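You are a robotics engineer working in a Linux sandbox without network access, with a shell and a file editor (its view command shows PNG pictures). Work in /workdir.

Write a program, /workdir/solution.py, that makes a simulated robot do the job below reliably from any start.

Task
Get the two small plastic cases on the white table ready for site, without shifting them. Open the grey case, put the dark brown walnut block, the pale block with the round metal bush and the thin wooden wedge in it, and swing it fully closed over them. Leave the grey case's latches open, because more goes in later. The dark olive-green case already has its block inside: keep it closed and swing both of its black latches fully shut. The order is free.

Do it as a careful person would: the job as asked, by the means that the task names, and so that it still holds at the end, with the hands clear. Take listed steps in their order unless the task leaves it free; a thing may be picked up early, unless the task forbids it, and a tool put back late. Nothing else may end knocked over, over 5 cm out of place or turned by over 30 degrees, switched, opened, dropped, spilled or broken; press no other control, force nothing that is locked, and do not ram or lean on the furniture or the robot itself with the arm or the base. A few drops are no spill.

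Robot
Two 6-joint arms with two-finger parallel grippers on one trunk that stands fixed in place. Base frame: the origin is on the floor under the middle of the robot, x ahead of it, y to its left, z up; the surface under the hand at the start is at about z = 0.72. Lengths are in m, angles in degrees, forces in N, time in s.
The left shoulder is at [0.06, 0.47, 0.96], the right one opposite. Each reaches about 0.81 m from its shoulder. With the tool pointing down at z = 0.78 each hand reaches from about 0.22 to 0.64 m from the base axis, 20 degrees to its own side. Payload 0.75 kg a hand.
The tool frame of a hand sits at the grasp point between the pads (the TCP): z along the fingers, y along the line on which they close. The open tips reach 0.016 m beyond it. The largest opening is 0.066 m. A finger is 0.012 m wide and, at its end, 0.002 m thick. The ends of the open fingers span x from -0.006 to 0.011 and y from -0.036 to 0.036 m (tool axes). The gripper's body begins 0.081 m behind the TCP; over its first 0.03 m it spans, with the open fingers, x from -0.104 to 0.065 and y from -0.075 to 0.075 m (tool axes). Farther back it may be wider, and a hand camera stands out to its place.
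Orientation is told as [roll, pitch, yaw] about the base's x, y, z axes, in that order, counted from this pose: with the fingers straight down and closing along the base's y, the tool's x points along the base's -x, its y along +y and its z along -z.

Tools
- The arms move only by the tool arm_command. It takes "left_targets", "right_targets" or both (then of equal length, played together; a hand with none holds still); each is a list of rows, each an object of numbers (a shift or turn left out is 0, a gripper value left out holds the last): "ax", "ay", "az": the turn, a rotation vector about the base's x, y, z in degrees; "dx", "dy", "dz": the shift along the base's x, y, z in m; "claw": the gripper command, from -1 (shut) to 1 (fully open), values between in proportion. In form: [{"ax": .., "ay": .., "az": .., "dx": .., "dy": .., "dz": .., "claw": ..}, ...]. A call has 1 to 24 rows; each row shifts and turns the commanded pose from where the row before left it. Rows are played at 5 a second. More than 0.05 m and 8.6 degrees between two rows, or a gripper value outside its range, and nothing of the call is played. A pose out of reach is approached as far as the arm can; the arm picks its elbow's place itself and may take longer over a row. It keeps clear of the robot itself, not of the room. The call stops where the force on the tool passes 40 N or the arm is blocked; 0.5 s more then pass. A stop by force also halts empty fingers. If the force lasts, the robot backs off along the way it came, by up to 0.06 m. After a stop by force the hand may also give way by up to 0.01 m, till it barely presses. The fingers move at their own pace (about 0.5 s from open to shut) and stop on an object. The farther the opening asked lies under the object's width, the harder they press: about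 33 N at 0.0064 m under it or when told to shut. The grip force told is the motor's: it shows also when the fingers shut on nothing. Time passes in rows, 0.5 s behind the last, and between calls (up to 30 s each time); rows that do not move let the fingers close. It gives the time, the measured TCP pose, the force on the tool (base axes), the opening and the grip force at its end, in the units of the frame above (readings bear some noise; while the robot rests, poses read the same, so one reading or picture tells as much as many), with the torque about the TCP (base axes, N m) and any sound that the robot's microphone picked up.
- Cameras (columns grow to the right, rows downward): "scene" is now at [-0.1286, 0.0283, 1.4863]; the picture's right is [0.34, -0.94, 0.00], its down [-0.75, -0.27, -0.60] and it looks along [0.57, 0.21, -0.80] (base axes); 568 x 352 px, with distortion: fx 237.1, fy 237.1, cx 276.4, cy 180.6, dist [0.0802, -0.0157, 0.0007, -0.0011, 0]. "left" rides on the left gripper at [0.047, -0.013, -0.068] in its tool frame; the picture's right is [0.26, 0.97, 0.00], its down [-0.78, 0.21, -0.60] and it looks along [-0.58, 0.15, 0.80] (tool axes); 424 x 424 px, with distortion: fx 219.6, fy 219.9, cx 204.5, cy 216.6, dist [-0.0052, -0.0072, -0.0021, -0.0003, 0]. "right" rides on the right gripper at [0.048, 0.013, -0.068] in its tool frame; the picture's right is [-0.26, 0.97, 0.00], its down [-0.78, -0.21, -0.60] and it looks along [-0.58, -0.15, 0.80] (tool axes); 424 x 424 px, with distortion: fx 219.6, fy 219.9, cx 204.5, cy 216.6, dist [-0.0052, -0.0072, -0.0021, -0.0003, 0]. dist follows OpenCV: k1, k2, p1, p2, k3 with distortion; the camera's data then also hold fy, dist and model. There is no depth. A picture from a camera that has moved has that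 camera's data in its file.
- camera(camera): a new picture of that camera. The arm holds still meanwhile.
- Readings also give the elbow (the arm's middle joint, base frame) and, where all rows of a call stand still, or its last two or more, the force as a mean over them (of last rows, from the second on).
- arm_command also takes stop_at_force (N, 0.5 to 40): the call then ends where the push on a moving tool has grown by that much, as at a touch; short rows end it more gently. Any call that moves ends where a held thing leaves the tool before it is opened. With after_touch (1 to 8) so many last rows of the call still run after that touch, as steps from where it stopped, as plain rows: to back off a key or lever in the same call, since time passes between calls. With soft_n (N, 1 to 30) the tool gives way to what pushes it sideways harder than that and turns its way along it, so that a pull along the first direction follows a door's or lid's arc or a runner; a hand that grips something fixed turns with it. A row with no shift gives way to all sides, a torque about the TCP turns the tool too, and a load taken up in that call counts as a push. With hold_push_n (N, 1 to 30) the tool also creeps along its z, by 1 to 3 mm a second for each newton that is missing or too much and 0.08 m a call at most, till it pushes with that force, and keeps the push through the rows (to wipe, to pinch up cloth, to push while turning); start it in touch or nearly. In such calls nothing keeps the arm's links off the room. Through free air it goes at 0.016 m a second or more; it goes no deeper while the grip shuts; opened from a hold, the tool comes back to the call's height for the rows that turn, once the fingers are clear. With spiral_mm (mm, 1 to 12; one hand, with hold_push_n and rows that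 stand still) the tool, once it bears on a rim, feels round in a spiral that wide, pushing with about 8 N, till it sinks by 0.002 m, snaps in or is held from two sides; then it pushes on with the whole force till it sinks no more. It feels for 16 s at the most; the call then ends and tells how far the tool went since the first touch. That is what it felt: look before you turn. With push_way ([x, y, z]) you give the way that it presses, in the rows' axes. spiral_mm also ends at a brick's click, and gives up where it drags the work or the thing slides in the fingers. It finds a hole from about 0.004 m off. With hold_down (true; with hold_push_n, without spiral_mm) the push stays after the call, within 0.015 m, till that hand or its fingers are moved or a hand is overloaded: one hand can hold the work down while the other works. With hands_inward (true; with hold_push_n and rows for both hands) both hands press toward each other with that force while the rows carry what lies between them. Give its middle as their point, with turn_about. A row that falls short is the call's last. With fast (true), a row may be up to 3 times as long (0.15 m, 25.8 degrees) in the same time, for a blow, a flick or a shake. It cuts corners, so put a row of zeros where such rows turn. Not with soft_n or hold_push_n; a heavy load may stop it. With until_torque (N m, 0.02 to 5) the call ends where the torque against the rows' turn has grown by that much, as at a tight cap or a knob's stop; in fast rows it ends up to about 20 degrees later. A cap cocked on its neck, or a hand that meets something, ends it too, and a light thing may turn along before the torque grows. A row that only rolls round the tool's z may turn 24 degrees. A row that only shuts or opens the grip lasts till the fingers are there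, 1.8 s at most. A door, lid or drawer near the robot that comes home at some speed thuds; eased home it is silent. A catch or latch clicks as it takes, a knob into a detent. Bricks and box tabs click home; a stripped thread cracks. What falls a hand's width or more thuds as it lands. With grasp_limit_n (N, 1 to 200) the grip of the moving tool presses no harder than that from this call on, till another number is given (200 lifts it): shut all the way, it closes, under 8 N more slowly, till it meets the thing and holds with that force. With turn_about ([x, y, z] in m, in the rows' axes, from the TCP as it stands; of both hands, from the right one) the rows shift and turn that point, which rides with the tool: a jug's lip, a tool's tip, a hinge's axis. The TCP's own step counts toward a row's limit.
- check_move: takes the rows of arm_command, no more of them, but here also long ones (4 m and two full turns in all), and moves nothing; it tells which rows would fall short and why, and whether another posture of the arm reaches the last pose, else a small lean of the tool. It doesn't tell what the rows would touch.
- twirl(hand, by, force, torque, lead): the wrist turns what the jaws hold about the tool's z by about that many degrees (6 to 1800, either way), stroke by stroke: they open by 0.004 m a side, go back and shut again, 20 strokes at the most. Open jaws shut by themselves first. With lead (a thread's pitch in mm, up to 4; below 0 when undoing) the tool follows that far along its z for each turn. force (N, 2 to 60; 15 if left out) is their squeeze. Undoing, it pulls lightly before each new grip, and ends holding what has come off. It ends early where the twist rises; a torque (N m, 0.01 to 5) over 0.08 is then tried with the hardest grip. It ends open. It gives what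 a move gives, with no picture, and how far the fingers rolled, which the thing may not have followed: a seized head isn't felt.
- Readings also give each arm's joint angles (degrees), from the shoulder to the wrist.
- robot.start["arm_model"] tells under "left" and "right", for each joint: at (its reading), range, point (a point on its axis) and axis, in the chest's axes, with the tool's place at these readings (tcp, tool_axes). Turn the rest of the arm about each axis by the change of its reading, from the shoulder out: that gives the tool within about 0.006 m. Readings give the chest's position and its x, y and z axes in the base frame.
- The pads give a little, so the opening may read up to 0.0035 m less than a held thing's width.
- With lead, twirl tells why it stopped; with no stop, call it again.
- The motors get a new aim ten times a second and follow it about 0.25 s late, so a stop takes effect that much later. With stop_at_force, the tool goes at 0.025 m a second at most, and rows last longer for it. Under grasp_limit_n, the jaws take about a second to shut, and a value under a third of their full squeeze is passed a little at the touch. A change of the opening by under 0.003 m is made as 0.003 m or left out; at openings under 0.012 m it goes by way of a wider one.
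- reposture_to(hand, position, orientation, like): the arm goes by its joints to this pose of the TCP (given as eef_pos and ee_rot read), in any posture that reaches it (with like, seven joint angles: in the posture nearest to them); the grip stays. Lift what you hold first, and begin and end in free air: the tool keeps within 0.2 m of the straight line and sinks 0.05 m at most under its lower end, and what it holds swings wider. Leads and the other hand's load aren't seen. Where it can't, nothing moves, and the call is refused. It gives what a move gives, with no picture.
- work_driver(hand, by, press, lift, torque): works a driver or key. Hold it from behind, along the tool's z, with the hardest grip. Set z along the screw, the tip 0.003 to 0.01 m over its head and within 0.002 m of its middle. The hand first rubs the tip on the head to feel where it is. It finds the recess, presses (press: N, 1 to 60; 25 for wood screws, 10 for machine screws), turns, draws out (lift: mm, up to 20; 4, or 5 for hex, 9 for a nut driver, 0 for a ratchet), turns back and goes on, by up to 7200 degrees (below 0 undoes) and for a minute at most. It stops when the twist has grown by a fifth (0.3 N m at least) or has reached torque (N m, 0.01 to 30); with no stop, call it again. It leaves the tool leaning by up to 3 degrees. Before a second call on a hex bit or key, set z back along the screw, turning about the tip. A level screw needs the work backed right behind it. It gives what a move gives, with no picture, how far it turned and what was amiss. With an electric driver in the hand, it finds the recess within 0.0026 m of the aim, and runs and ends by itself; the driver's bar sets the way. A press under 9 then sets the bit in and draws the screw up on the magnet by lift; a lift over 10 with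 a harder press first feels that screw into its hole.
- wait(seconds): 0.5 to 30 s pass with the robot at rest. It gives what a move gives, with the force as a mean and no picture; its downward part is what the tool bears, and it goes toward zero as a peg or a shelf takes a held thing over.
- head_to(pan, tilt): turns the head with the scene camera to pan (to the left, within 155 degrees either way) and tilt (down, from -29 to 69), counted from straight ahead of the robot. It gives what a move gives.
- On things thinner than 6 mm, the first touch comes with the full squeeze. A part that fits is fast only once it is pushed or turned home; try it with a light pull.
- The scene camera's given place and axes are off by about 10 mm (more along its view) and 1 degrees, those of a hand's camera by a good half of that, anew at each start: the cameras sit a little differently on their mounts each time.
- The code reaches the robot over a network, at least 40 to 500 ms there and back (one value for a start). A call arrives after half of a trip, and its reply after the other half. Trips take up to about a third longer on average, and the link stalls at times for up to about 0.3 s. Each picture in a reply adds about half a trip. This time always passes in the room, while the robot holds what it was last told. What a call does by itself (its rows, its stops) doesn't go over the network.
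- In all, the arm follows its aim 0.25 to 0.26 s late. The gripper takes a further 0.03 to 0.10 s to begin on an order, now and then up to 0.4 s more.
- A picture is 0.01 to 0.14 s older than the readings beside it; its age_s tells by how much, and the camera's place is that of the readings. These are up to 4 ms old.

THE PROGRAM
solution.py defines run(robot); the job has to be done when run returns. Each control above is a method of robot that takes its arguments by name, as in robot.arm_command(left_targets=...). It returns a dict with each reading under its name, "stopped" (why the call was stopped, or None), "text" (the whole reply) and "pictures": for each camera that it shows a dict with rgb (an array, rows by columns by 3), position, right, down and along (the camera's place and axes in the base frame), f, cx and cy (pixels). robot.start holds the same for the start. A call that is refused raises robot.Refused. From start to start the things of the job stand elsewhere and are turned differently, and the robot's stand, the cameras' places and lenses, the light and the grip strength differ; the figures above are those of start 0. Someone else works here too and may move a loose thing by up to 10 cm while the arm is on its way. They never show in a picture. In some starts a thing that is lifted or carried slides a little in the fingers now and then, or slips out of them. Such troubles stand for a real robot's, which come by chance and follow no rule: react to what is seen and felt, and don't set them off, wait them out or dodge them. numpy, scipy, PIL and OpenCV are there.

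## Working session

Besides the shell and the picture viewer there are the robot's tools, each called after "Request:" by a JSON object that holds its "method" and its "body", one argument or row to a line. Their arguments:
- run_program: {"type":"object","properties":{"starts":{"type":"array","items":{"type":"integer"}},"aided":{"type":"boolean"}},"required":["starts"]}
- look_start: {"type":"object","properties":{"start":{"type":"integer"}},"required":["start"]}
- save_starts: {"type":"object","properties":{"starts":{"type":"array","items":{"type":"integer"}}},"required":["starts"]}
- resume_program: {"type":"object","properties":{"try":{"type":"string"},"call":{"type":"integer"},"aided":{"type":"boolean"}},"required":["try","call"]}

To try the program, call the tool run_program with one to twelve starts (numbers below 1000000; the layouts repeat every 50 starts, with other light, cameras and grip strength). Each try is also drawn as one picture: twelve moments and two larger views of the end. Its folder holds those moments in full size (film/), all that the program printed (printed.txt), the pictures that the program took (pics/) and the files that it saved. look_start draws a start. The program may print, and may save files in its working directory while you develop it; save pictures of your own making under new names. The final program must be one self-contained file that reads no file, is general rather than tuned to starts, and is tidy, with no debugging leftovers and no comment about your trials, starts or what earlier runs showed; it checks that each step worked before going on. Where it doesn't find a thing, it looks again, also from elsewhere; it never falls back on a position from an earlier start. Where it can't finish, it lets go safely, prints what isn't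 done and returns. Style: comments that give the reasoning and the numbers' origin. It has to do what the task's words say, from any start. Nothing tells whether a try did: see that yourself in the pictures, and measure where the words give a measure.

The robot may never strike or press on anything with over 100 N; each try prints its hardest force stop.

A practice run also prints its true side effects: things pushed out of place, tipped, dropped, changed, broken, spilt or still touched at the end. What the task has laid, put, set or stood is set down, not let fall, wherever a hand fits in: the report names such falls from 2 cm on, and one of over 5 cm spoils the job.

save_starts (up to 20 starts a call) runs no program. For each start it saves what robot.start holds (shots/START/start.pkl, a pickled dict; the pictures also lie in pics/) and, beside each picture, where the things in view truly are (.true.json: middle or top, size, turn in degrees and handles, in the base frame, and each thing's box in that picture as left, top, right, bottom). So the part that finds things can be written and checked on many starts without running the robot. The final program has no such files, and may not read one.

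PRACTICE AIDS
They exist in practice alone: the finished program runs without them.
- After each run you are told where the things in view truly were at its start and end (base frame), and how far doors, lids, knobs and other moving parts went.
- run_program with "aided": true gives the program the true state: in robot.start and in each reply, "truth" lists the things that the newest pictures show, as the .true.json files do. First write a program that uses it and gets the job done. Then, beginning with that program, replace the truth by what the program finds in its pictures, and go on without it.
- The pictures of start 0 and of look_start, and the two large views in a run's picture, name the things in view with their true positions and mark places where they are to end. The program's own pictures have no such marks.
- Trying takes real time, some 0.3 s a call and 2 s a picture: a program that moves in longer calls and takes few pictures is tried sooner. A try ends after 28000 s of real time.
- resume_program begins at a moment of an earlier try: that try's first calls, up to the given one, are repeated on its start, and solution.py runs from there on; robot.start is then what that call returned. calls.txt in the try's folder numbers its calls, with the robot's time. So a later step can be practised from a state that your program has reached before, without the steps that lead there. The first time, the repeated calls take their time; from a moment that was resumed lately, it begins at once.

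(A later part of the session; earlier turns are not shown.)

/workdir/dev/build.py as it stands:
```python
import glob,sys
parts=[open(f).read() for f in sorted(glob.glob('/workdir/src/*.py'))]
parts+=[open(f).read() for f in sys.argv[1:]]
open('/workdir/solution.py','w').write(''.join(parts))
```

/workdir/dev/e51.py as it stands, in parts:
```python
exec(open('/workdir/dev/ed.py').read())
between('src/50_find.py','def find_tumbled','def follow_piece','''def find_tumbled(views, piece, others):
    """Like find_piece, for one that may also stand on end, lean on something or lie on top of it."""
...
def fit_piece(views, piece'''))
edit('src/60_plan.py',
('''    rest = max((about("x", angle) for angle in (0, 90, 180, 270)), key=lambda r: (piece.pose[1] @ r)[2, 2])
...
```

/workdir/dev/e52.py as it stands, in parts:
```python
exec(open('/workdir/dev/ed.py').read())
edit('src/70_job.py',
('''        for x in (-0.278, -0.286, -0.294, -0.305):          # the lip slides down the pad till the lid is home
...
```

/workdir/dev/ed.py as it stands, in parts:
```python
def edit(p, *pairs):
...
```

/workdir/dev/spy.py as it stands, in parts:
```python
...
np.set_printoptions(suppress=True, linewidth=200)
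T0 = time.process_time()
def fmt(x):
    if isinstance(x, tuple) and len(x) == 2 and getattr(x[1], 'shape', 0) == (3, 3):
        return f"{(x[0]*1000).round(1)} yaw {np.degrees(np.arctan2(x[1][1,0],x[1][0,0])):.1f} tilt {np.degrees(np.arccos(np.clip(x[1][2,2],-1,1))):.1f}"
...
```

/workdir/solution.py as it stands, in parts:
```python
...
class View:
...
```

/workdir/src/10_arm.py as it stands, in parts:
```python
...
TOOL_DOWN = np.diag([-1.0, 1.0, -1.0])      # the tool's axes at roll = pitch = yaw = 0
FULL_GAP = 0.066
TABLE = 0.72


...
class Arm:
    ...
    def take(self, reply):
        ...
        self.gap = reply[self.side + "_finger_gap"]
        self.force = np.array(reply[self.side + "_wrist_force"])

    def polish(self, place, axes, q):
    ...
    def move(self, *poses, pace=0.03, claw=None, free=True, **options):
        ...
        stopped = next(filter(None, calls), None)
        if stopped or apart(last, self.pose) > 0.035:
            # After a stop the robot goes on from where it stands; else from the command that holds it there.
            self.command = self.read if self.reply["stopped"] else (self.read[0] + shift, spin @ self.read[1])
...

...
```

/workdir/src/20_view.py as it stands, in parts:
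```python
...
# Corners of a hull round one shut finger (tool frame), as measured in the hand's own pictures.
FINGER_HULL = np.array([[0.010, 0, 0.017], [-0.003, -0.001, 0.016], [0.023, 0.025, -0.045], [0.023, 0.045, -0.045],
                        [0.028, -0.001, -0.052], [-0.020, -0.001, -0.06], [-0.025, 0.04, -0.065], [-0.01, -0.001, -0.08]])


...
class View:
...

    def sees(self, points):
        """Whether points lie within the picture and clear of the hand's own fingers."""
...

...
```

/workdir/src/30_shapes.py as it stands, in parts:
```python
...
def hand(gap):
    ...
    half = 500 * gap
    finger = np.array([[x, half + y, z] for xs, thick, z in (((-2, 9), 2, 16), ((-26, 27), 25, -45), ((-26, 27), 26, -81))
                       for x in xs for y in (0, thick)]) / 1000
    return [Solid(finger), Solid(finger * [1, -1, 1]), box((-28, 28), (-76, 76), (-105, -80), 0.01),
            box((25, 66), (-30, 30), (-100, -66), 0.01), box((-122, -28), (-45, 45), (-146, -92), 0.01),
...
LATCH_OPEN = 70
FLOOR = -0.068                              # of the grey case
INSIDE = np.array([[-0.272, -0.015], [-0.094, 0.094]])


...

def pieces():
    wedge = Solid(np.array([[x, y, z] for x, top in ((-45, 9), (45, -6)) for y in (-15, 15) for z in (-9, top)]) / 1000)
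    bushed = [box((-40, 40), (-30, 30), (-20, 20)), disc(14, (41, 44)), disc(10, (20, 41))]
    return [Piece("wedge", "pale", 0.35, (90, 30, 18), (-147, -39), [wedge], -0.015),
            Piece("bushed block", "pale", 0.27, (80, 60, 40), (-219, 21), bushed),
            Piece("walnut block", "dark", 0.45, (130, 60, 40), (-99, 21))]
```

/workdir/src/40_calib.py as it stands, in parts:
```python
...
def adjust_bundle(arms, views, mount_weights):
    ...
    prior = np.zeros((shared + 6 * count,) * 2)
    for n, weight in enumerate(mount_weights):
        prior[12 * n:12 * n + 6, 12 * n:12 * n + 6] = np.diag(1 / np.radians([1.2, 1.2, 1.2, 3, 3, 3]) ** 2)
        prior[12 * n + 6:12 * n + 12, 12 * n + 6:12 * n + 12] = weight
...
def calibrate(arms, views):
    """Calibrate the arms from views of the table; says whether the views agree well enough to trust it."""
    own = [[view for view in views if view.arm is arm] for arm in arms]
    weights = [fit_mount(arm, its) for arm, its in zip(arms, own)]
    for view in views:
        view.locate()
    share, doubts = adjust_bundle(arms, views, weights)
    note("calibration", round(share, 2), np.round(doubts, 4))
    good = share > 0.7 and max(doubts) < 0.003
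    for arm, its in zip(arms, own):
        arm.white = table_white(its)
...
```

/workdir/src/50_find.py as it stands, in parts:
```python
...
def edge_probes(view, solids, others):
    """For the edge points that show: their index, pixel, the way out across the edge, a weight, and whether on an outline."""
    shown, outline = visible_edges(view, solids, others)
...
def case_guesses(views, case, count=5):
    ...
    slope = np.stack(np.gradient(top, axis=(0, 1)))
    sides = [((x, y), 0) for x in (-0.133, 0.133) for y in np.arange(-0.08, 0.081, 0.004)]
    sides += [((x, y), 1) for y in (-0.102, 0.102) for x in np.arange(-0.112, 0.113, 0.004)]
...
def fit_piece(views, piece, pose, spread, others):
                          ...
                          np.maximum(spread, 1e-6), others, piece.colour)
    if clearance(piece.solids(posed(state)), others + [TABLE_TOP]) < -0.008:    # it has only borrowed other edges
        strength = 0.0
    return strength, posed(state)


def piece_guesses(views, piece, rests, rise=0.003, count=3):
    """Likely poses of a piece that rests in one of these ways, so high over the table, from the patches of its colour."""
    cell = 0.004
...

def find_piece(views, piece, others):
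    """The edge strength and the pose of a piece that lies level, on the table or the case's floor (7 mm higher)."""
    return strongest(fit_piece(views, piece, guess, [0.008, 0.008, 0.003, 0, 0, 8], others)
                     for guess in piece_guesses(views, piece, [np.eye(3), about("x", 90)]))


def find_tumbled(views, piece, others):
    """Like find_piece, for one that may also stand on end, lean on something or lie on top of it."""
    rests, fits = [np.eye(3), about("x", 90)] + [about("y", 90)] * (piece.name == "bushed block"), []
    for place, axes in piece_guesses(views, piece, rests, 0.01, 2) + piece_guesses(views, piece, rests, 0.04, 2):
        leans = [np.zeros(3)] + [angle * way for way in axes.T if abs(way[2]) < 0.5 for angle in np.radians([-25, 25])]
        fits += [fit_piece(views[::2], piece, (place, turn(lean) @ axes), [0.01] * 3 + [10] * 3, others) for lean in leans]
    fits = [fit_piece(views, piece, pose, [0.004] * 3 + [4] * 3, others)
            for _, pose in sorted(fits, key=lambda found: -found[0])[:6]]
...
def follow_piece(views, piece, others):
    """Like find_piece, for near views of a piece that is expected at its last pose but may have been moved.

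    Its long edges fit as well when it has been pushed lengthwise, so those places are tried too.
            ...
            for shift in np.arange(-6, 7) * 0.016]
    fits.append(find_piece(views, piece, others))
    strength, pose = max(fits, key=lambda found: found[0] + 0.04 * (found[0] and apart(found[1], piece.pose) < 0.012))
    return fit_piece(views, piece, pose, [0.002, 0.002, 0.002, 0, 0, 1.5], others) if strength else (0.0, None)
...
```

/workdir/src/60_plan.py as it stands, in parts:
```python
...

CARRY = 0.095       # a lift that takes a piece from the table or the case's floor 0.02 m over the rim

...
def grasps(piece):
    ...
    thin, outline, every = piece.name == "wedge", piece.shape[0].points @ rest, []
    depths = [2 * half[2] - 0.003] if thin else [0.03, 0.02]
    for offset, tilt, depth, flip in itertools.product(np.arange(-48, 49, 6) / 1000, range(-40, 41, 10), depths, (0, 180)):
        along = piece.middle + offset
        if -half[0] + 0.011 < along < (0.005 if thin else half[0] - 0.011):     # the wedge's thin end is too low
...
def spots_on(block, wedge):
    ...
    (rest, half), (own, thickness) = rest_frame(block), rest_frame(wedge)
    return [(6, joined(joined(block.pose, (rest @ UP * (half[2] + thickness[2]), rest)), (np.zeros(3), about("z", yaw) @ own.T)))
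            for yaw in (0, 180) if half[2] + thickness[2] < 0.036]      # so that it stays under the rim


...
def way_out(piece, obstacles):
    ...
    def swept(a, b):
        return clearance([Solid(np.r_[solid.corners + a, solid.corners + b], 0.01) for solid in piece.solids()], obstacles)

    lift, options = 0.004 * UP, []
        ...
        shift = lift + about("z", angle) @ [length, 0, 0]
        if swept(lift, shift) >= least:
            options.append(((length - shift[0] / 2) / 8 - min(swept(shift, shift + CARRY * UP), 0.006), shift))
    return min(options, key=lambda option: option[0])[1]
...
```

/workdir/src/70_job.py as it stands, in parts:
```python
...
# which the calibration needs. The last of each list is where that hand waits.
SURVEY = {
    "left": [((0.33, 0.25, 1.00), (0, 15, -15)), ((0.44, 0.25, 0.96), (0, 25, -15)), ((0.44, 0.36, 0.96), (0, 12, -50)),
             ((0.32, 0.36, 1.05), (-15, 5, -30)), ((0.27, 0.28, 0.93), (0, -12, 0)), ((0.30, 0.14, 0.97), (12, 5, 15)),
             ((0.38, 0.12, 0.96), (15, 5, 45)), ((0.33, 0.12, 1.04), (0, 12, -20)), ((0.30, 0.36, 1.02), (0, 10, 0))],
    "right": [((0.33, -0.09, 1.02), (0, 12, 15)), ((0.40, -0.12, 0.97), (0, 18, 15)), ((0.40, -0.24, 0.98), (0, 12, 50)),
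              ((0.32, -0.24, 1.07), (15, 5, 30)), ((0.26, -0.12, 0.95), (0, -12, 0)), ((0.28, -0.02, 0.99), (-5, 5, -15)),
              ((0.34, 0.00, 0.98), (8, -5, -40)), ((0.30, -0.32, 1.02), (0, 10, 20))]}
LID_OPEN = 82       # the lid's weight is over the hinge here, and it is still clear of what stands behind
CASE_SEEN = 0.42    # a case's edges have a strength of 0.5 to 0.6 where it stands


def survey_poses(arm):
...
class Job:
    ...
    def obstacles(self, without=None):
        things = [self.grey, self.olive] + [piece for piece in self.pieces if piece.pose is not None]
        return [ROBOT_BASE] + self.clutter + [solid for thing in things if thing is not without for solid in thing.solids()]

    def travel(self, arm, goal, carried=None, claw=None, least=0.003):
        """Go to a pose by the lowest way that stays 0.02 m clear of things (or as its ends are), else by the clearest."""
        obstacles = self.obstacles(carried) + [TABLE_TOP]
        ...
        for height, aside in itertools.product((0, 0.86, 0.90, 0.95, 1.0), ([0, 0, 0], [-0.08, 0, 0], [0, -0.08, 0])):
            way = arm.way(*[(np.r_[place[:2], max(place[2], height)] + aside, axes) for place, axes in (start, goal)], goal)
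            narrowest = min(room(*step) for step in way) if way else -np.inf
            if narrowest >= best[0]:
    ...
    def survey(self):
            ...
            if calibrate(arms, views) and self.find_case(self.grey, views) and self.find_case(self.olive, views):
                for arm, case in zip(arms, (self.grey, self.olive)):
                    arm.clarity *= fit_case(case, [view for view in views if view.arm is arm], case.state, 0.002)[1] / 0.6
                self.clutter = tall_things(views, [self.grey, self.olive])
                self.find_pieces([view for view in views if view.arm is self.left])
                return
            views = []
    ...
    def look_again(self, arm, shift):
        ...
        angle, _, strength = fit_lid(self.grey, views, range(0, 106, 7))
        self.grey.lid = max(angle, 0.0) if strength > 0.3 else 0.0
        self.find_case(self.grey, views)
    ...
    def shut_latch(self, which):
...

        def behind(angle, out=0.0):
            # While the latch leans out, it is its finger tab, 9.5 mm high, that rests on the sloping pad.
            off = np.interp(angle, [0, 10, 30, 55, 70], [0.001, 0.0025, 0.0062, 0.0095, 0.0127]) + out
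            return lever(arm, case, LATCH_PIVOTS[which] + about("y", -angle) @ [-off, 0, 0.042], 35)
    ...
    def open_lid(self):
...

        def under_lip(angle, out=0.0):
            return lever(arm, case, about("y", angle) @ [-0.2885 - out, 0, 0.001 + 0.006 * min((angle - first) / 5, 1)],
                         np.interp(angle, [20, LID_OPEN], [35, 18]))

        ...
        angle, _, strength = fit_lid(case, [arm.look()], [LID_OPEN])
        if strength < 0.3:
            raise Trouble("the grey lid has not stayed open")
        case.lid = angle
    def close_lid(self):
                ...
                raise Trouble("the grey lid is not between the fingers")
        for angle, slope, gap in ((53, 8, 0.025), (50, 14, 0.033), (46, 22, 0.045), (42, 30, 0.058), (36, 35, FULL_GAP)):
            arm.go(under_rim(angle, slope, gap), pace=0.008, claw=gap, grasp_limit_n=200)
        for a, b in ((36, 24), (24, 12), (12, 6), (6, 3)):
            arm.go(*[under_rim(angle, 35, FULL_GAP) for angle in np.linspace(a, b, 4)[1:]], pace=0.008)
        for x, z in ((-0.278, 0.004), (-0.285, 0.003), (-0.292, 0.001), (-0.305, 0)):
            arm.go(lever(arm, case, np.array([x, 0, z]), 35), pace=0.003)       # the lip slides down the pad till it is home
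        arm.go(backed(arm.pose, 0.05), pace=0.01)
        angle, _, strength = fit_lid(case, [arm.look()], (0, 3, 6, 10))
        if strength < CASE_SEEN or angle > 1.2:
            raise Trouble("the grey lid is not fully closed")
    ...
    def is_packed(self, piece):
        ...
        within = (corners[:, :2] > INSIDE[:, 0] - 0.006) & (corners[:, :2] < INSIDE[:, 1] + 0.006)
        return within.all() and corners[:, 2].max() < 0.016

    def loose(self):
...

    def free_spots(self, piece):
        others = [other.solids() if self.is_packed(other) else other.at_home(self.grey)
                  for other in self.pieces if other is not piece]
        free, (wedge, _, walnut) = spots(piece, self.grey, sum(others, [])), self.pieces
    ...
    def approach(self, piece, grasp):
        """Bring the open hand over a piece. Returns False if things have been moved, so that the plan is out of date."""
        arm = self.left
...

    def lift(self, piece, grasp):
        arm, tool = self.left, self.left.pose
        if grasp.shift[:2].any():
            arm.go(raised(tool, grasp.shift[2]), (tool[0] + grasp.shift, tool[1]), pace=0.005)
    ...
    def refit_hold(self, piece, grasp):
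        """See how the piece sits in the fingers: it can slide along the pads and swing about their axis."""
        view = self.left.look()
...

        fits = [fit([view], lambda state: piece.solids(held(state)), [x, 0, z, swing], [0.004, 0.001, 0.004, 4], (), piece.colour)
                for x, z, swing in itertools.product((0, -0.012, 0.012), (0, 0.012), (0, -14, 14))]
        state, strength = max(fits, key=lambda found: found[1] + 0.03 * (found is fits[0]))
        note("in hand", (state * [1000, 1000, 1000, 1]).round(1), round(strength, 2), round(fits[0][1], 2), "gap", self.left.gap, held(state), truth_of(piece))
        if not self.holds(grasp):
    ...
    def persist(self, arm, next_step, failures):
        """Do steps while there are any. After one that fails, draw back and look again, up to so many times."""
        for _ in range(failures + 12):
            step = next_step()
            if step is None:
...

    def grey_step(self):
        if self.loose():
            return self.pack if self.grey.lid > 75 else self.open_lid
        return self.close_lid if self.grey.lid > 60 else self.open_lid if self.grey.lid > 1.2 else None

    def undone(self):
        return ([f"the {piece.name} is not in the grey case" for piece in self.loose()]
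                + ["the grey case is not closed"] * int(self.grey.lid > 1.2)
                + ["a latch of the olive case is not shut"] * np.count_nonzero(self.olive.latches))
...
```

View /workdir/dev/m1.png

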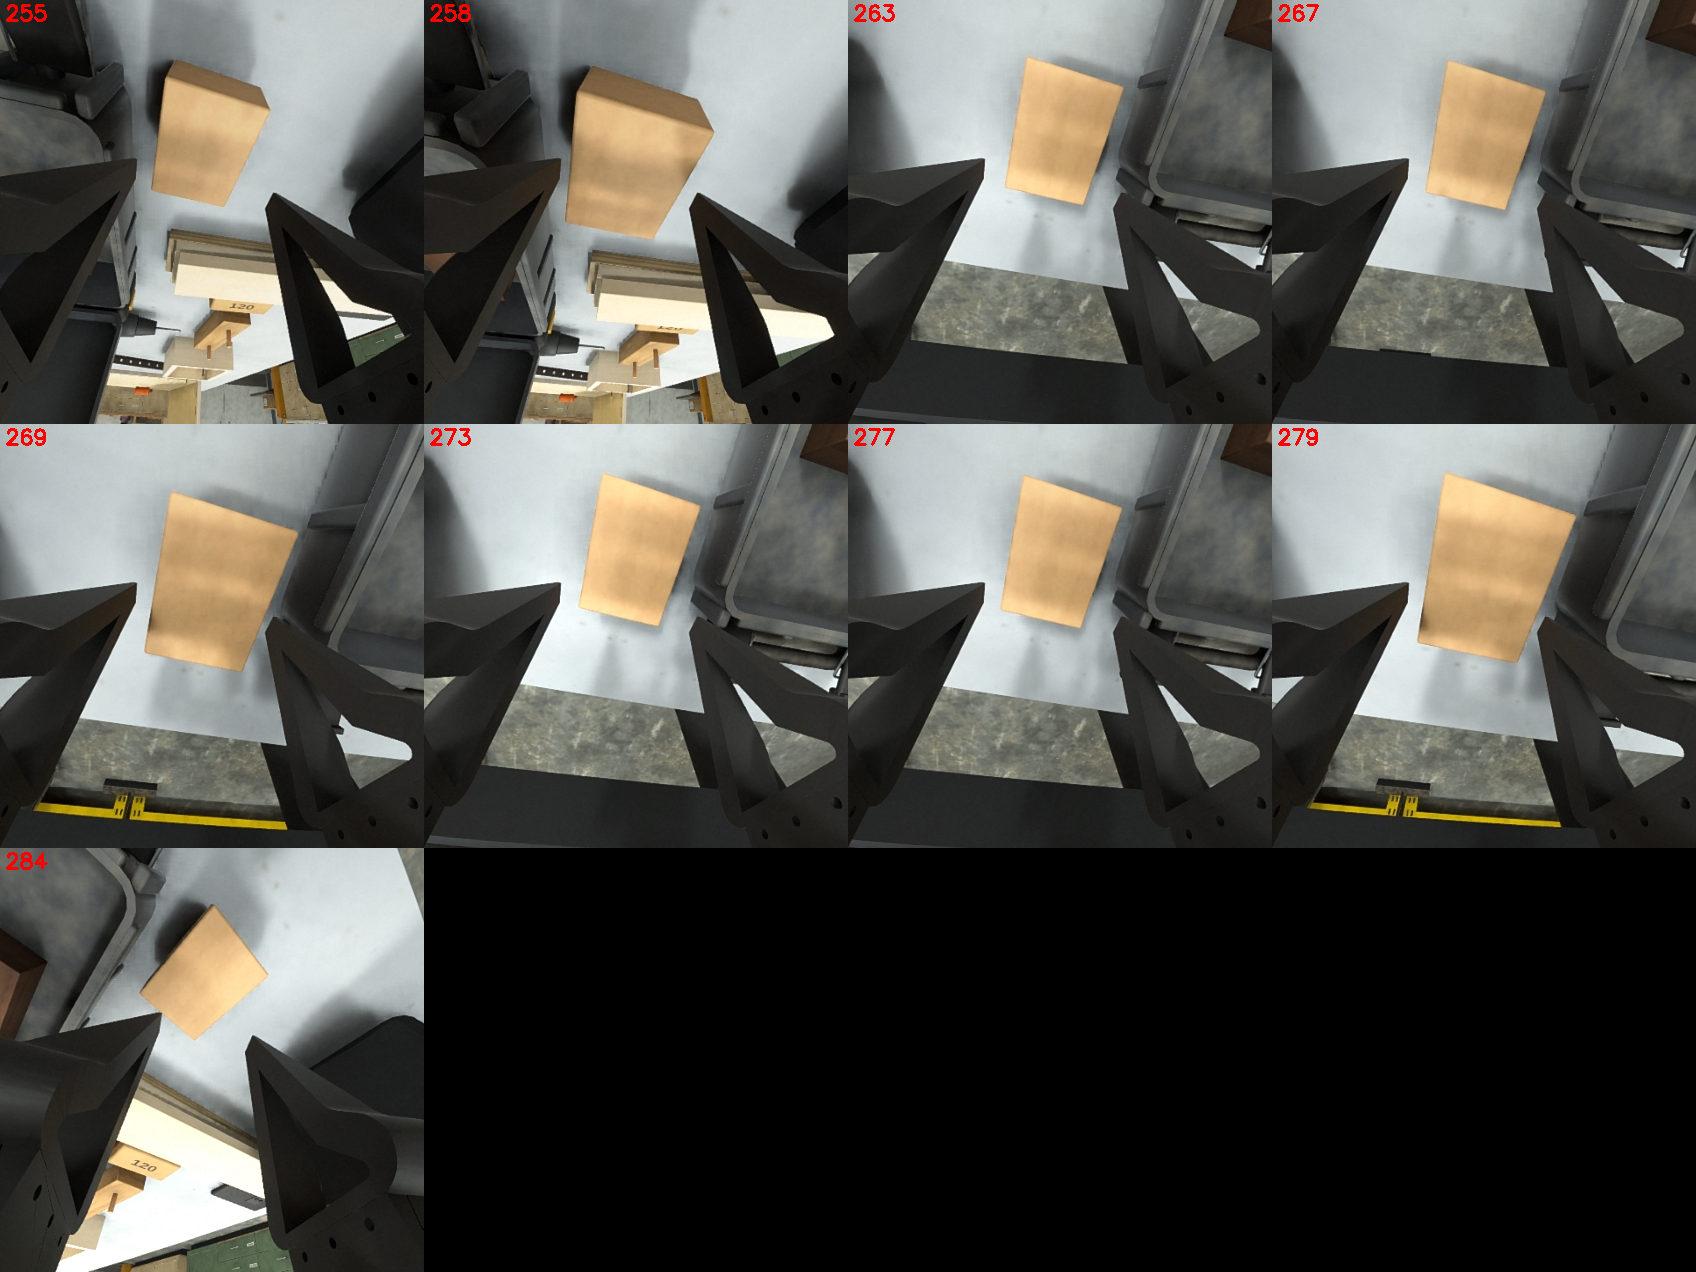

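```bash
cd /workdir && cat > dev/e53.py <<'EOF'
exec(open('/workdir/dev/ed.py').read())
edit('src/50_find.py',
('''    if clearance(piece.solids(posed(state)), others + [TABLE_TOP]) < -0.008:    # it has only borrowed other edges
        strength = 0.0
    return strength, posed(state)
''','''    pose = posed(state)
    if clearance(piece.solids(pose), others + [TABLE_TOP]) < -0.008 or any(s.distance(pose[0]) < 0 for s in others):
        strength = 0.0                  # it would lie within another thing, whose edges it has borrowed
    return strength, pose
'''),
('''[about("y", 90)] * (piece.name == "bushed block"), []''','''[about("y", 90), about("x", 180)] * (piece.name == "bushed block"), []'''),
('''    """Like find_piece, for near views of a piece that is expected at its last pose but may have been moved.
''','''    """Like find_piece, for near views of a piece that may have been moved by up to 0.1 m from its last pose.
'''),
('''    fits.append(find_piece(views, piece, others))
''','''    fits.append(find_piece(views, piece, others, 0.12))
'''),
('''def find_piece(views, piece, others):
    """The edge strength and the pose of a piece that lies level, on the table or the case's floor (7 mm higher)."""
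    return strongest(fit_piece(views, piece, guess, [0.008, 0.008, 0.003, 0, 0, 8], others)
                     for guess in piece_guesses(views, piece, [np.eye(3), about("x", 90)]))
''','''def find_piece(views, piece, others, within=None):
    """The edge strength and the pose of a piece that lies level; if need be, only so near its last pose."""
    rise = 0.003                        # midway between the table and the case's floor
    return strongest(fit_piece(views, piece, guess, [0.008, 0.008, 0.003, 0, 0, 8], others)
                     for guess in piece_guesses(views, piece, [np.eye(3), about("x", 90)], rise, 3)
                     if within is None or np.linalg.norm(guess[0] - piece.pose[0]) < within)
'''),
('rests, rise=0.003, count=3):','rests, rise, count):'))
EOF
python3 dev/e53.py; cat > dev/t43.py <<'EOF'
exec(open('/workdir/dev/lib.py').read())
def fmt(x): return None if x is None else f"{(x[0]*1000).round(1)} yaw {np.degrees(np.arctan2(x[1][1,0],x[1][0,0])):.1f} tilt {np.degrees(np.arccos(np.clip(x[1][2,2],-1,1))):.1f}"
job,V=load_run('035_start27',252); vs=[v for n,v in V.items() if not isinstance(n,str) and 234<n<=252]; p=job.pieces[1]
s,po=find_tumbled(vs,p,job.obstacles(p)); print(s,fmt(po)); p.pose=po
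for n in (255,258,263,269,284):
    print(n,*[(round(s,2),fmt(q)) for s,q in (follow_piece([V[n]],t,job.obstacles(t)) for t in job.pieces[:2])])
job,V=load_run('035_start27',95)
for n in (98,103): print(n,*[(round(s,2),fmt(q)) for s,q in (follow_piece([V[n]],t,job.obstacles(t)) for t in job.pieces)])
EOF
python3 dev/t43.py
```

```text
0.36494285560979334 [411.2 368.2 752.9] yaw -0.2 tilt 0.0
255 (0.0, None) (np.float64(0.36), '[410.5 367.4 754. ] yaw -0.5 tilt 0.0')
258 (0.0, None) (np.float64(0.38), '[410.3 367.3 754.6] yaw -0.7 tilt 0.0')
263 (0.0, None) (np.float64(0.38), '[409.6 368.6 753.4] yaw -0.5 tilt 0.0')
269 (0.0, None) (np.float64(0.35), '[409.2 368.3 754.2] yaw -0.4 tilt 0.0')
284 (0.0, None) (np.float64(0.35), '[411.2 368.5 751.7] yaw 0.7 tilt 0.0')
98 (0.0, None) (np.float64(0.42), '[303.1 311.4 736.8] yaw 77.1 tilt 0.0') (np.float64(0.53), '[396.2 396.5 736.3] yaw 90.6 tilt 0.0')
103 (np.float64(0.33), '[385.6  30.7 729.2] yaw 22.7 tilt 0.0') (np.float64(0.37), '[302. 310. 737.] yaw 77.2 tilt 0.0') (np.float64(0.67), '[471.2 423.9 735.8] yaw 90.2 tilt 0.0')
```

```bash
cd /workdir && cat > dev/e54.py <<'EOF'
exec(open('/workdir/dev/ed.py').read())
edit('src/50_find.py',('if clearance(piece.solids(pose), others + [TABLE_TOP])','if clearance(piece.solids(pose)[:1], others + [TABLE_TOP])'))
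EOF
python3 dev/e54.py; python3 dev/t43.py | head -6
```

```text
0.5407315820841591 [410.7 367.8 754. ] yaw 179.9 tilt 179.8
255 (0.0, None) (np.float64(0.56), '[410.6 367.5 753.8] yaw 179.5 tilt 179.8')
258 (0.0, None) (np.float64(0.58), '[410.2 367.4 754.3] yaw 179.4 tilt 179.8')
263 (0.0, None) (np.float64(0.53), '[409.5 368.5 753.8] yaw 179.5 tilt 179.8')
269 (0.0, None) (np.float64(0.53), '[409.3 368.3 754.4] yaw 179.5 tilt 179.8')
284 (0.0, None) (np.float64(0.52), '[411.  368.3 752.1] yaw -179.4 tilt 179.8')
```

```bash
cd /workdir && cat > src/00_head.py <<'EOF'
"""Pack three wooden pieces into the grey case and close it, and latch the olive case.

The arms read their poses several degrees wrong, while the jaws clear a block by only 3 mm a side.
So the program first takes pictures with both hand cameras from many places, and calibrates the
arms on them. It finds the cases and the pieces by fitting the edges of their shapes to these
pictures, and fits them again from close by before it touches one.

The right hand swings the olive case's latches shut. The left hand opens the grey case, sets the
pieces down in it and closes it. The cases are light and stand loose, so lid and latches are led
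along their arcs. Each step is checked by picture, grip or sound; after one that fails, the hand
draws back, looks the table over again and goes on from what it sees.

A pose is a pair (place, axes) in the base frame. Lengths are in m, except where mm are named.
"""
EOF
cat > dev/final.py <<'EOF'
import glob,re
text=''.join(open(f).read() for f in sorted(glob.glob('/workdir/src/*.py')))
text=''.join(l for l in text.splitlines(True) if not re.match(r'\s*(note|mark)\(',l))
open('/workdir/solution.py','w').write(text)
compile(text,'solution.py','exec')
for n,l in enumerate(text.split('\n'),1):
    if len(l)>120: print(n,len(l),l.strip()[:110])
print(len(text.split('\n')),'lines')
EOF
python3 dev/final.py; python3 -m pyflakes solution.py 2>&1 | head; grep -n "note\b\|mark(\|truth" solution.py
```

```text
316 122 [0.028, -0.001, -0.052], [-0.020, -0.001, -0.06], [-0.025, 0.04, -0.065], [-0.01, -0.001, -0.08]])
507 122 finger = np.array([[x, half + y, z] for xs, thick, z in (((-2, 9), 2, 16), ((-26, 27), 25, -45), ((-26, 27), 2
819 126 """For the edge points that show: their index, pixel, the way out across the edge, a weight, and whether on an
943 122 """Likely poses of a piece that rests in one of these ways, so high over the table, from the patches of its co
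961 123 guesses += [(np.array([xs[i], ys[j], z]), about("z", yaws[k]) @ rest @ twin) for twin in piece.twins(rest)]
979 123 fits += [fit_piece(views[::2], piece, (place, turn(lean) @ axes), [0.01] * 3 + [10] * 3, others) for lean in l
1068 123 for offset, tilt, depth, flip in itertools.product(np.arange(-48, 49, 6) / 1000, range(-40, 41, 10), depths, (
1104 129 return [(6, joined(joined(block.pose, (rest @ UP * (half[2] + thickness[2]), rest)), (np.zeros(3), about("z", 
1116 123 return clearance([Solid(np.r_[solid.corners + a, solid.corners + b], 0.01) for solid in piece.solids()], obsta
1181 121 "right": [((0.33, -0.09, 1.02), (0, 12, 15)), ((0.40, -0.12, 0.97), (0, 18, 15)), ((0.40, -0.24, 0.98), (0, 12
1182 122 ((0.32, -0.24, 1.07), (15, 5, 30)), ((0.26, -0.12, 0.95), (0, -12, 0)), ((0.28, -0.02, 0.99), (-5, 5, -15)),
1236 124 return [ROBOT_BASE] + self.clutter + [solid for thing in things if thing is not without for solid in thing.sol
1239 122 """Go to a pose by the lowest way that stays 0.02 m clear of things (or as its ends are), else by the clearest
1244 121 return clearance(hand_at(pose, max(arm.gap, claw or 0)) + moved(load, *pose) + forearm_at(arm, q), obstacles)
1252 124 way = arm.way(*[(np.r_[place[:2], max(place[2], height)] + aside, axes) for place, axes in (start, goal)], goa
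1294 122 arm.clarity *= fit_case(case, [view for view in views if view.arm is arm], case.state, 0.002)[1] / 0.6
1324 123 strength, pose = fit_piece(views, piece, piece.pose, [0.008, 0.008, 0.002, 0, 0, 8], self.obstacles(piece))
1431 121 for angle, slope, gap in ((53, 8, 0.025), (50, 14, 0.033), (46, 22, 0.045), (42, 30, 0.058), (36, 35, FULL_GAP
1436 125 arm.go(lever(arm, case, np.array([x, 0, z]), 35), pace=0.003)       # the lip slides down the pad till it is h
1484 121 """Bring the open hand over a piece. Returns False if things have been moved, so that the plan is out of date.
1531 130 fits = [fit([view], lambda state: piece.solids(held(state)), [x, 0, z, swing], [0.004, 0.001, 0.004, 4], (), p
1638 lines
python3.13: No module named pyflakes
```

```bash
cd /workdir && cat > dev/e55.py <<'EOF'
exec(open('/workdir/dev/ed.py').read())
edit('src/10_arm.py',
('''FULL_GAP = 0.066
TABLE = 0.72
''','''FULL_GAP = 0.066                            # the jaws' largest opening and the table's height, as the task gives them
TABLE = 0.72
'''),
('''        if stopped or apart(last, self.pose) > 0.035:
''','''        if stopped or apart(last, self.pose) > 0.035:       # over three times the centimetre that the arm may sag
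'''))
edit('src/20_view.py',
('''FINGER_HULL = np.array([[0.010, 0, 0.017], [-0.003, -0.001, 0.016], [0.023, 0.025, -0.045], [0.023, 0.045, -0.045],
                        [0.028, -0.001, -0.052], [-0.020, -0.001, -0.06], [-0.025, 0.04, -0.065], [-0.01, -0.001, -0.08]])
''','''FINGER_HULL = np.array([[10, 0, 17], [-3, -1, 16], [23, 25, -45], [23, 45, -45],
                        [28, -1, -52], [-20, -1, -60], [-25, 40, -65], [-10, -1, -80]]) / 1000
'''))
edit('src/30_shapes.py',
('''    finger = np.array([[x, half + y, z] for xs, thick, z in (((-2, 9), 2, 16), ((-26, 27), 25, -45), ((-26, 27), 26, -81))
                       for x in xs for y in (0, thick)]) / 1000
''','''    sections = (((-2, 9), 2, 16), ((-26, 27), 25, -45), ((-26, 27), 26, -81))
    finger = np.array([[x, half + y, z] for xs, thick, z in sections for x in xs for y in (0, thick)]) / 1000
'''),
('''FLOOR = -0.068                              # of the grey case
INSIDE = np.array([[-0.272, -0.015], [-0.094, 0.094]])
''','''FLOOR = -0.068                              # of the grey case
INSIDE = np.array([[-0.272, -0.015], [-0.094, 0.094]])      # its walls' inner faces, in x and in y
'''),
('''def pieces():
''','''def pieces():
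    """The pieces in the order of packing: the wedge first, while the fingers still fit in beside its place.

    Sizes (mm) were measured in close pictures. The least edge strength is about two thirds of what
    each shows on the table. The blocks' places lie one behind the other, with room for a finger on either side.
    """
'''))
edit('src/40_calib.py',
('''    for n, weight in enumerate(mount_weights):
''','''    for n, weight in enumerate(mount_weights):      # offsets that add up to the task's 2 to 6 degrees at the hand
'''),
('''    good = share > 0.7 and max(doubts) < 0.003
''','''    good = share > 0.7 and max(doubts) < 0.003      # the 3 mm by which the open jaws clear a block
'''))
edit('src/50_find.py',
('''    """For the edge points that show: their index, pixel, the way out across the edge, a weight, and whether on an outline."""''',
 '''    """For the edge points that show: index, pixel, the way out across the edge, weight, and whether on an outline."""'''),
('''    """Likely poses of a piece that rests in one of these ways, so high over the table, from the patches of its colour."""''',
 '''    """Likely poses of a piece that rests in one of these ways so high over the table, from patches of its colour."""'''),
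('''                guesses += [(np.array([xs[i], ys[j], z]), about("z", yaws[k]) @ rest @ twin) for twin in piece.twins(rest)]
''','''                place = np.array([xs[i], ys[j], z])
                guesses += [(place, about("z", yaws[k]) @ rest @ twin) for twin in piece.twins(rest)]
'''),
('''        fits += [fit_piece(views[::2], piece, (place, turn(lean) @ axes), [0.01] * 3 + [10] * 3, others) for lean in leans]
''','''        for lean in leans:
            fits.append(fit_piece(views[::2], piece, (place, turn(lean) @ axes), [0.01] * 3 + [10] * 3, others))
'''),
('''    rests, fits = [np.eye(3), about("x", 90)] + [about("y", 90), about("x", 180)] * (piece.name == "bushed block"), []
''','''    rests, fits = [np.eye(3), about("x", 90)], []
    if piece.name == "bushed block":
        rests += [about("y", 90), about("x", 180)]
'''),
('''    sides = [((x, y), 0) for x in (-0.133, 0.133)''','''    # The straight parts of the lid's top edge, about its middle, which lies 0.1435 m before the hinge.
    sides = [((x, y), 0) for x in (-0.133, 0.133)'''),
('''    strength, pose = max(fits, key=lambda found: found[0] + 0.04 *''','''    # In a near tie it is more likely to be where it was.
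    strength, pose = max(fits, key=lambda found: found[0] + 0.04 *'''))
edit('src/60_plan.py',
('''CARRY = 0.095 ''','''# Choices are weighed by costs that add up: 1 is a slight drawback, 4 and more a last resort.
CARRY = 0.095 '''),
('''    depths = [2 * half[2] - 0.003] if thin else [0.03, 0.02]
    for offset, tilt, depth, flip in itertools.product(np.arange(-48, 49, 6) / 1000, range(-40, 41, 10), depths, (0, 180)):
''','''    offsets, depths = np.arange(-48, 49, 6) / 1000, [2 * half[2] - 0.003] if thin else [0.03, 0.02]
    for offset, tilt, depth, flip in itertools.product(offsets, range(-40, 41, 10), depths, (0, 180)):
'''),
('''    return [(6, joined(joined(block.pose, (rest @ UP * (half[2] + thickness[2]), rest)), (np.zeros(3), about("z", yaw) @ own.T)))
            for yaw in (0, 180) if half[2] + thickness[2] < 0.036]      # so that it stays under the rim
''','''    rise = half[2] + thickness[2]
    if rise > 0.036:                        # it would stand out over the rim
        return []
    return [(6, joined(block.pose, (rest @ UP * rise, rest @ about("z", yaw) @ own.T))) for yaw in (0, 180)]
'''),
('''        return clearance([Solid(np.r_[solid.corners + a, solid.corners + b], 0.01) for solid in piece.solids()], obstacles)
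''','''        return clearance([Solid(np.r_[s.corners + a, s.corners + b], 0.01) for s in piece.solids()], obstacles)
'''),
('''        if swept(lift, shift) >= least:
''','''        if swept(lift, shift) >= least:     # room overhead counts most; then a short way, not towards the table's edge
'''))
between('src/70_job.py','SURVEY = {','LID_OPEN = 82','''SURVEY = {
    "left": [((0.33, 0.25, 1.00), (0, 15, -15)), ((0.44, 0.25, 0.96), (0, 25, -15)),
             ((0.44, 0.36, 0.96), (0, 12, -50)), ((0.32, 0.36, 1.05), (-15, 5, -30)),
             ((0.27, 0.28, 0.93), (0, -12, 0)), ((0.30, 0.14, 0.97), (12, 5, 15)),
             ((0.38, 0.12, 0.96), (15, 5, 45)), ((0.33, 0.12, 1.04), (0, 12, -20)),
             ((0.30, 0.36, 1.02), (0, 10, 0))],
    "right": [((0.33, -0.09, 1.02), (0, 12, 15)), ((0.40, -0.12, 0.97), (0, 18, 15)),
              ((0.40, -0.24, 0.98), (0, 12, 50)), ((0.32, -0.24, 1.07), (15, 5, 30)),
              ((0.26, -0.12, 0.95), (0, -12, 0)), ((0.28, -0.02, 0.99), (-5, 5, -15)),
              ((0.34, 0.00, 0.98), (8, -5, -40)), ((0.30, -0.32, 1.02), (0, 10, 20))]}
''')
edit('src/70_job.py',
('''CASE_SEEN = 0.42    # a case's edges have a strength of 0.5 to 0.6 where it stands
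''','''LID_SHUT = 1.2      # a picture tells the lid's angle to about a degree
CASE_SEEN = 0.42    # a case's edges have a strength of 0.5 to 0.6 where it stands
LID_SEEN = 0.3      # and an open lid's alone 0.5 to 0.7, with fewer things near to mistake for it
'''),
('''        return [ROBOT_BASE] + self.clutter + [solid for thing in things if thing is not without for solid in thing.solids()]
''','''        solids = [solid for thing in things if thing is not without for solid in thing.solids()]
        return [ROBOT_BASE] + self.clutter + solids
'''),
('''        """Go to a pose by the lowest way that stays 0.02 m clear of things (or as its ends are), else by the clearest."""''',
 '''        """Go to a pose by the lowest way that is as clear of things as its ends or 0.02 m, else by the clearest."""'''),
('''            return clearance(hand_at(pose, max(arm.gap, claw or 0)) + moved(load, *pose) + forearm_at(arm, q), obstacles)
''','''            moving = hand_at(pose, max(arm.gap, claw or 0)) + moved(load, *pose) + forearm_at(arm, q)
            return clearance(moving, obstacles)
'''),
('''            way = arm.way(*[(np.r_[place[:2], max(place[2], height)] + aside, axes) for place, axes in (start, goal)], goal)
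''','''            corners = [(np.r_[place[:2], max(place[2], height)] + aside, axes) for place, axes in (start, goal)]
            way = arm.way(*corners, goal)
'''),
('''                for arm, case in zip(arms, (self.grey, self.olive)):
                    arm.clarity *= fit_case(case, [view for view in views if view.arm is arm], case.state, 0.002)[1] / 0.6
                self.clutter = tall_things(views, [self.grey, self.olive])
                self.find_pieces([view for view in views if view.arm is self.left])
''','''                own = [[view for view in views if view.arm is arm] for arm in arms]
                for arm, its, case in zip(arms, own, (self.grey, self.olive)):      # a good camera gives a case 0.6
                    arm.clarity *= fit_case(case, its, case.state, 0.002)[1] / 0.6
                self.clutter = tall_things(views, [self.grey, self.olive])
                self.find_pieces(own[0])
'''),
('''                strength, pose = fit_piece(views, piece, piece.pose, [0.008, 0.008, 0.002, 0, 0, 8], self.obstacles(piece))
''','''                spread = [0.008, 0.008, 0.002, 0, 0, 8]
                strength, pose = fit_piece(views, piece, piece.pose, spread, self.obstacles(piece))
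'''),
('if strength > 0.3 else 0.0','if strength > LID_SEEN else 0.0'),
('''        if strength < 0.3:
            raise Trouble("the grey lid has not''','''        if strength < LID_SEEN:
            raise Trouble("the grey lid has not'''),
('''        if strength < 0.3:
            raise Trouble("the grey lid doesn't''','''        if strength < LID_SEEN:
            raise Trouble("the grey lid doesn't'''),
('or angle > 1.2:','or angle > LID_SHUT:'),
('self.open_lid if self.grey.lid > 1.2 else None','self.open_lid if self.grey.lid > LID_SHUT else None'),
('int(self.grey.lid > 1.2)','int(self.grey.lid > LID_SHUT)'),
('''        for angle, slope, gap in ((53, 8, 0.025), (50, 14, 0.033), (46, 22, 0.045), (42, 30, 0.058), (36, 35, FULL_GAP)):
''','''        for angle, slope, gap in zip((53, 50, 46, 42, 36), (8, 14, 22, 30, 35), (0.025, 0.033, 0.045, 0.058, FULL_GAP)):
'''),
('''        for x, z in ((-0.278, 0.004), (-0.285, 0.003), (-0.292, 0.001), (-0.305, 0)):
            arm.go(lever(arm, case, np.array([x, 0, z]), 35), pace=0.003)       # the lip slides down the pad till it is home
''','''        # As the finger draws out, the lip slides down its pad till the lid is home.
        for x, z in ((-0.278, 0.004), (-0.285, 0.003), (-0.292, 0.001), (-0.305, 0)):
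            arm.go(lever(arm, case, np.array([x, 0, z]), 35), pace=0.003)
'''),
('''        """Bring the open hand over a piece. Returns False if things have been moved, so that the plan is out of date."""''',
 '''        """Bring the open hand over a piece. Returns False if things have been moved and the plan is out of date."""'''),
('''        fits = [fit([view], lambda state: piece.solids(held(state)), [x, 0, z, swing], [0.004, 0.001, 0.004, 4], (), piece.colour)
                for x, z, swing in itertools.product((0, -0.012, 0.012), (0, 0.012), (0, -14, 14))]
        state, strength = max(fits, key=lambda found: found[1] + 0.03 * (found is fits[0]))
''','''        fits = [fit([view], lambda state: piece.solids(held(state)), guess, [0.004, 0.001, 0.004, 4], (), piece.colour)
                for guess in itertools.product((0, -0.012, 0.012), (0,), (0, 0.012), (0, -14, 14))]
        state, strength = max(fits, key=lambda found: found[1] + 0.03 * (found is fits[0]))     # a near tie: no slide
'''),
('''        """See how the piece sits in the fingers: it can slide along the pads and swing about their axis."""''',
 '''        """See how the piece sits, since it can slide along the pads and swing between them; says whether it shows."""'''),
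('''        return within.all() and corners[:, 2].max() < 0.016
''','''        return within.all() and corners[:, 2].max() < 0.016     # the hollow lid has room for that much
'''),
('''        def under_lip(angle, out=0.0):
''','''        def under_lip(angle, out=0.0):
            """The tip goes in 6 mm under the middle of the lip, and meets it over the first 5 degrees."""
'''),
('''        def behind(angle, out=0.0):
            # While the latch leans out, it is its finger tab, 9.5 mm high, that rests on the sloping pad.
''','''        def behind(angle, out=0.0):
            """The tip is just under the latch's tab. While the latch leans out, that tab rests on the sloping pad."""
'''),
('''    def lift(self, piece, grasp):
''','''    def lift(self, piece, grasp):
        """Take the held piece out from under what overhangs it, and up."""
'''),
('''    def free_spots(self, piece):
''','''    def free_spots(self, piece):
        """Places for a piece, the best first, that leave those of the pieces still to come free."""
'''),
('''        for _ in range(failures + 12):
''','''        for _ in range(failures + 12):      # five steps at the most, and new plans for pieces that were moved
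'''),
('''    def grey_step(self):
''','''    def grey_step(self):
        """A lid that is left part open is opened fully first: only then does it stay, and offer its wall."""
'''))
EOF
python3 dev/e55.py; python3 dev/final.py; python3 - <<'EOF'
import ast,re
src=open('/workdir/solution.py').read(); tree=ast.parse(src)
names=[n.id for n in ast.walk(tree) if isinstance(n,ast.Name) and isinstance(n.ctx,ast.Load)]+[n.attr for n in ast.walk(tree) if isinstance(n,ast.Attribute) and isinstance(n.ctx,ast.Load)]
for n in ast.walk(tree):
    if isinstance(n,(ast.FunctionDef,ast.ClassDef)) and n.name not in names and not n.name.startswith('__'): print('unused def',n.name)
    if isinstance(n,ast.Attribute) and isinstance(n.ctx,ast.Store) and n.attr not in names: print('unused attr',n.attr)
    if isinstance(n,ast.alias) and (n.asname or n.name) not in names: print('unused import',n.name)
    if isinstance(n,ast.FunctionDef):
        loads={m.id for m in ast.walk(n) if isinstance(m,ast.Name) and isinstance(m.ctx,ast.Load)}
        for m in ast.walk(n):
            if isinstance(m,ast.Name) and isinstance(m.ctx,ast.Store) and m.id not in loads and m.id!='_': print('unused var',n.name,m.id)
        for a in n.args.args:
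            if a.arg not in loads and a.arg!='self': print('unused arg',n.name,a.arg)
for n in tree.body:
    if isinstance(n,ast.Assign) and n.targets[0].id not in names: print('unused const',n.targets[0].id)
EOF
```

```text
1667 lines
unused def run
unused def on_level
unused attr force
```

```bash
cd /workdir && cat > dev/e56.py <<'EOF'
exec(open('/workdir/dev/ed.py').read())
between('src/20_view.py','    def on_level','    def sees','')
edit('src/10_arm.py',('''        self.force = np.array(reply[self.side + "_wrist_force"])
''',''))
edit('dev/spy.py',('T0 = time.process_time()\n','T0 = time.process_time()\nArm.force = property(lambda self: np.array(self.reply[self.side + "_wrist_force"]))\n'))
EOF
python3 dev/e56.py; python3 dev/final.py; python3 dev/build.py dev/spy.py
```

```text
1661 lines
```

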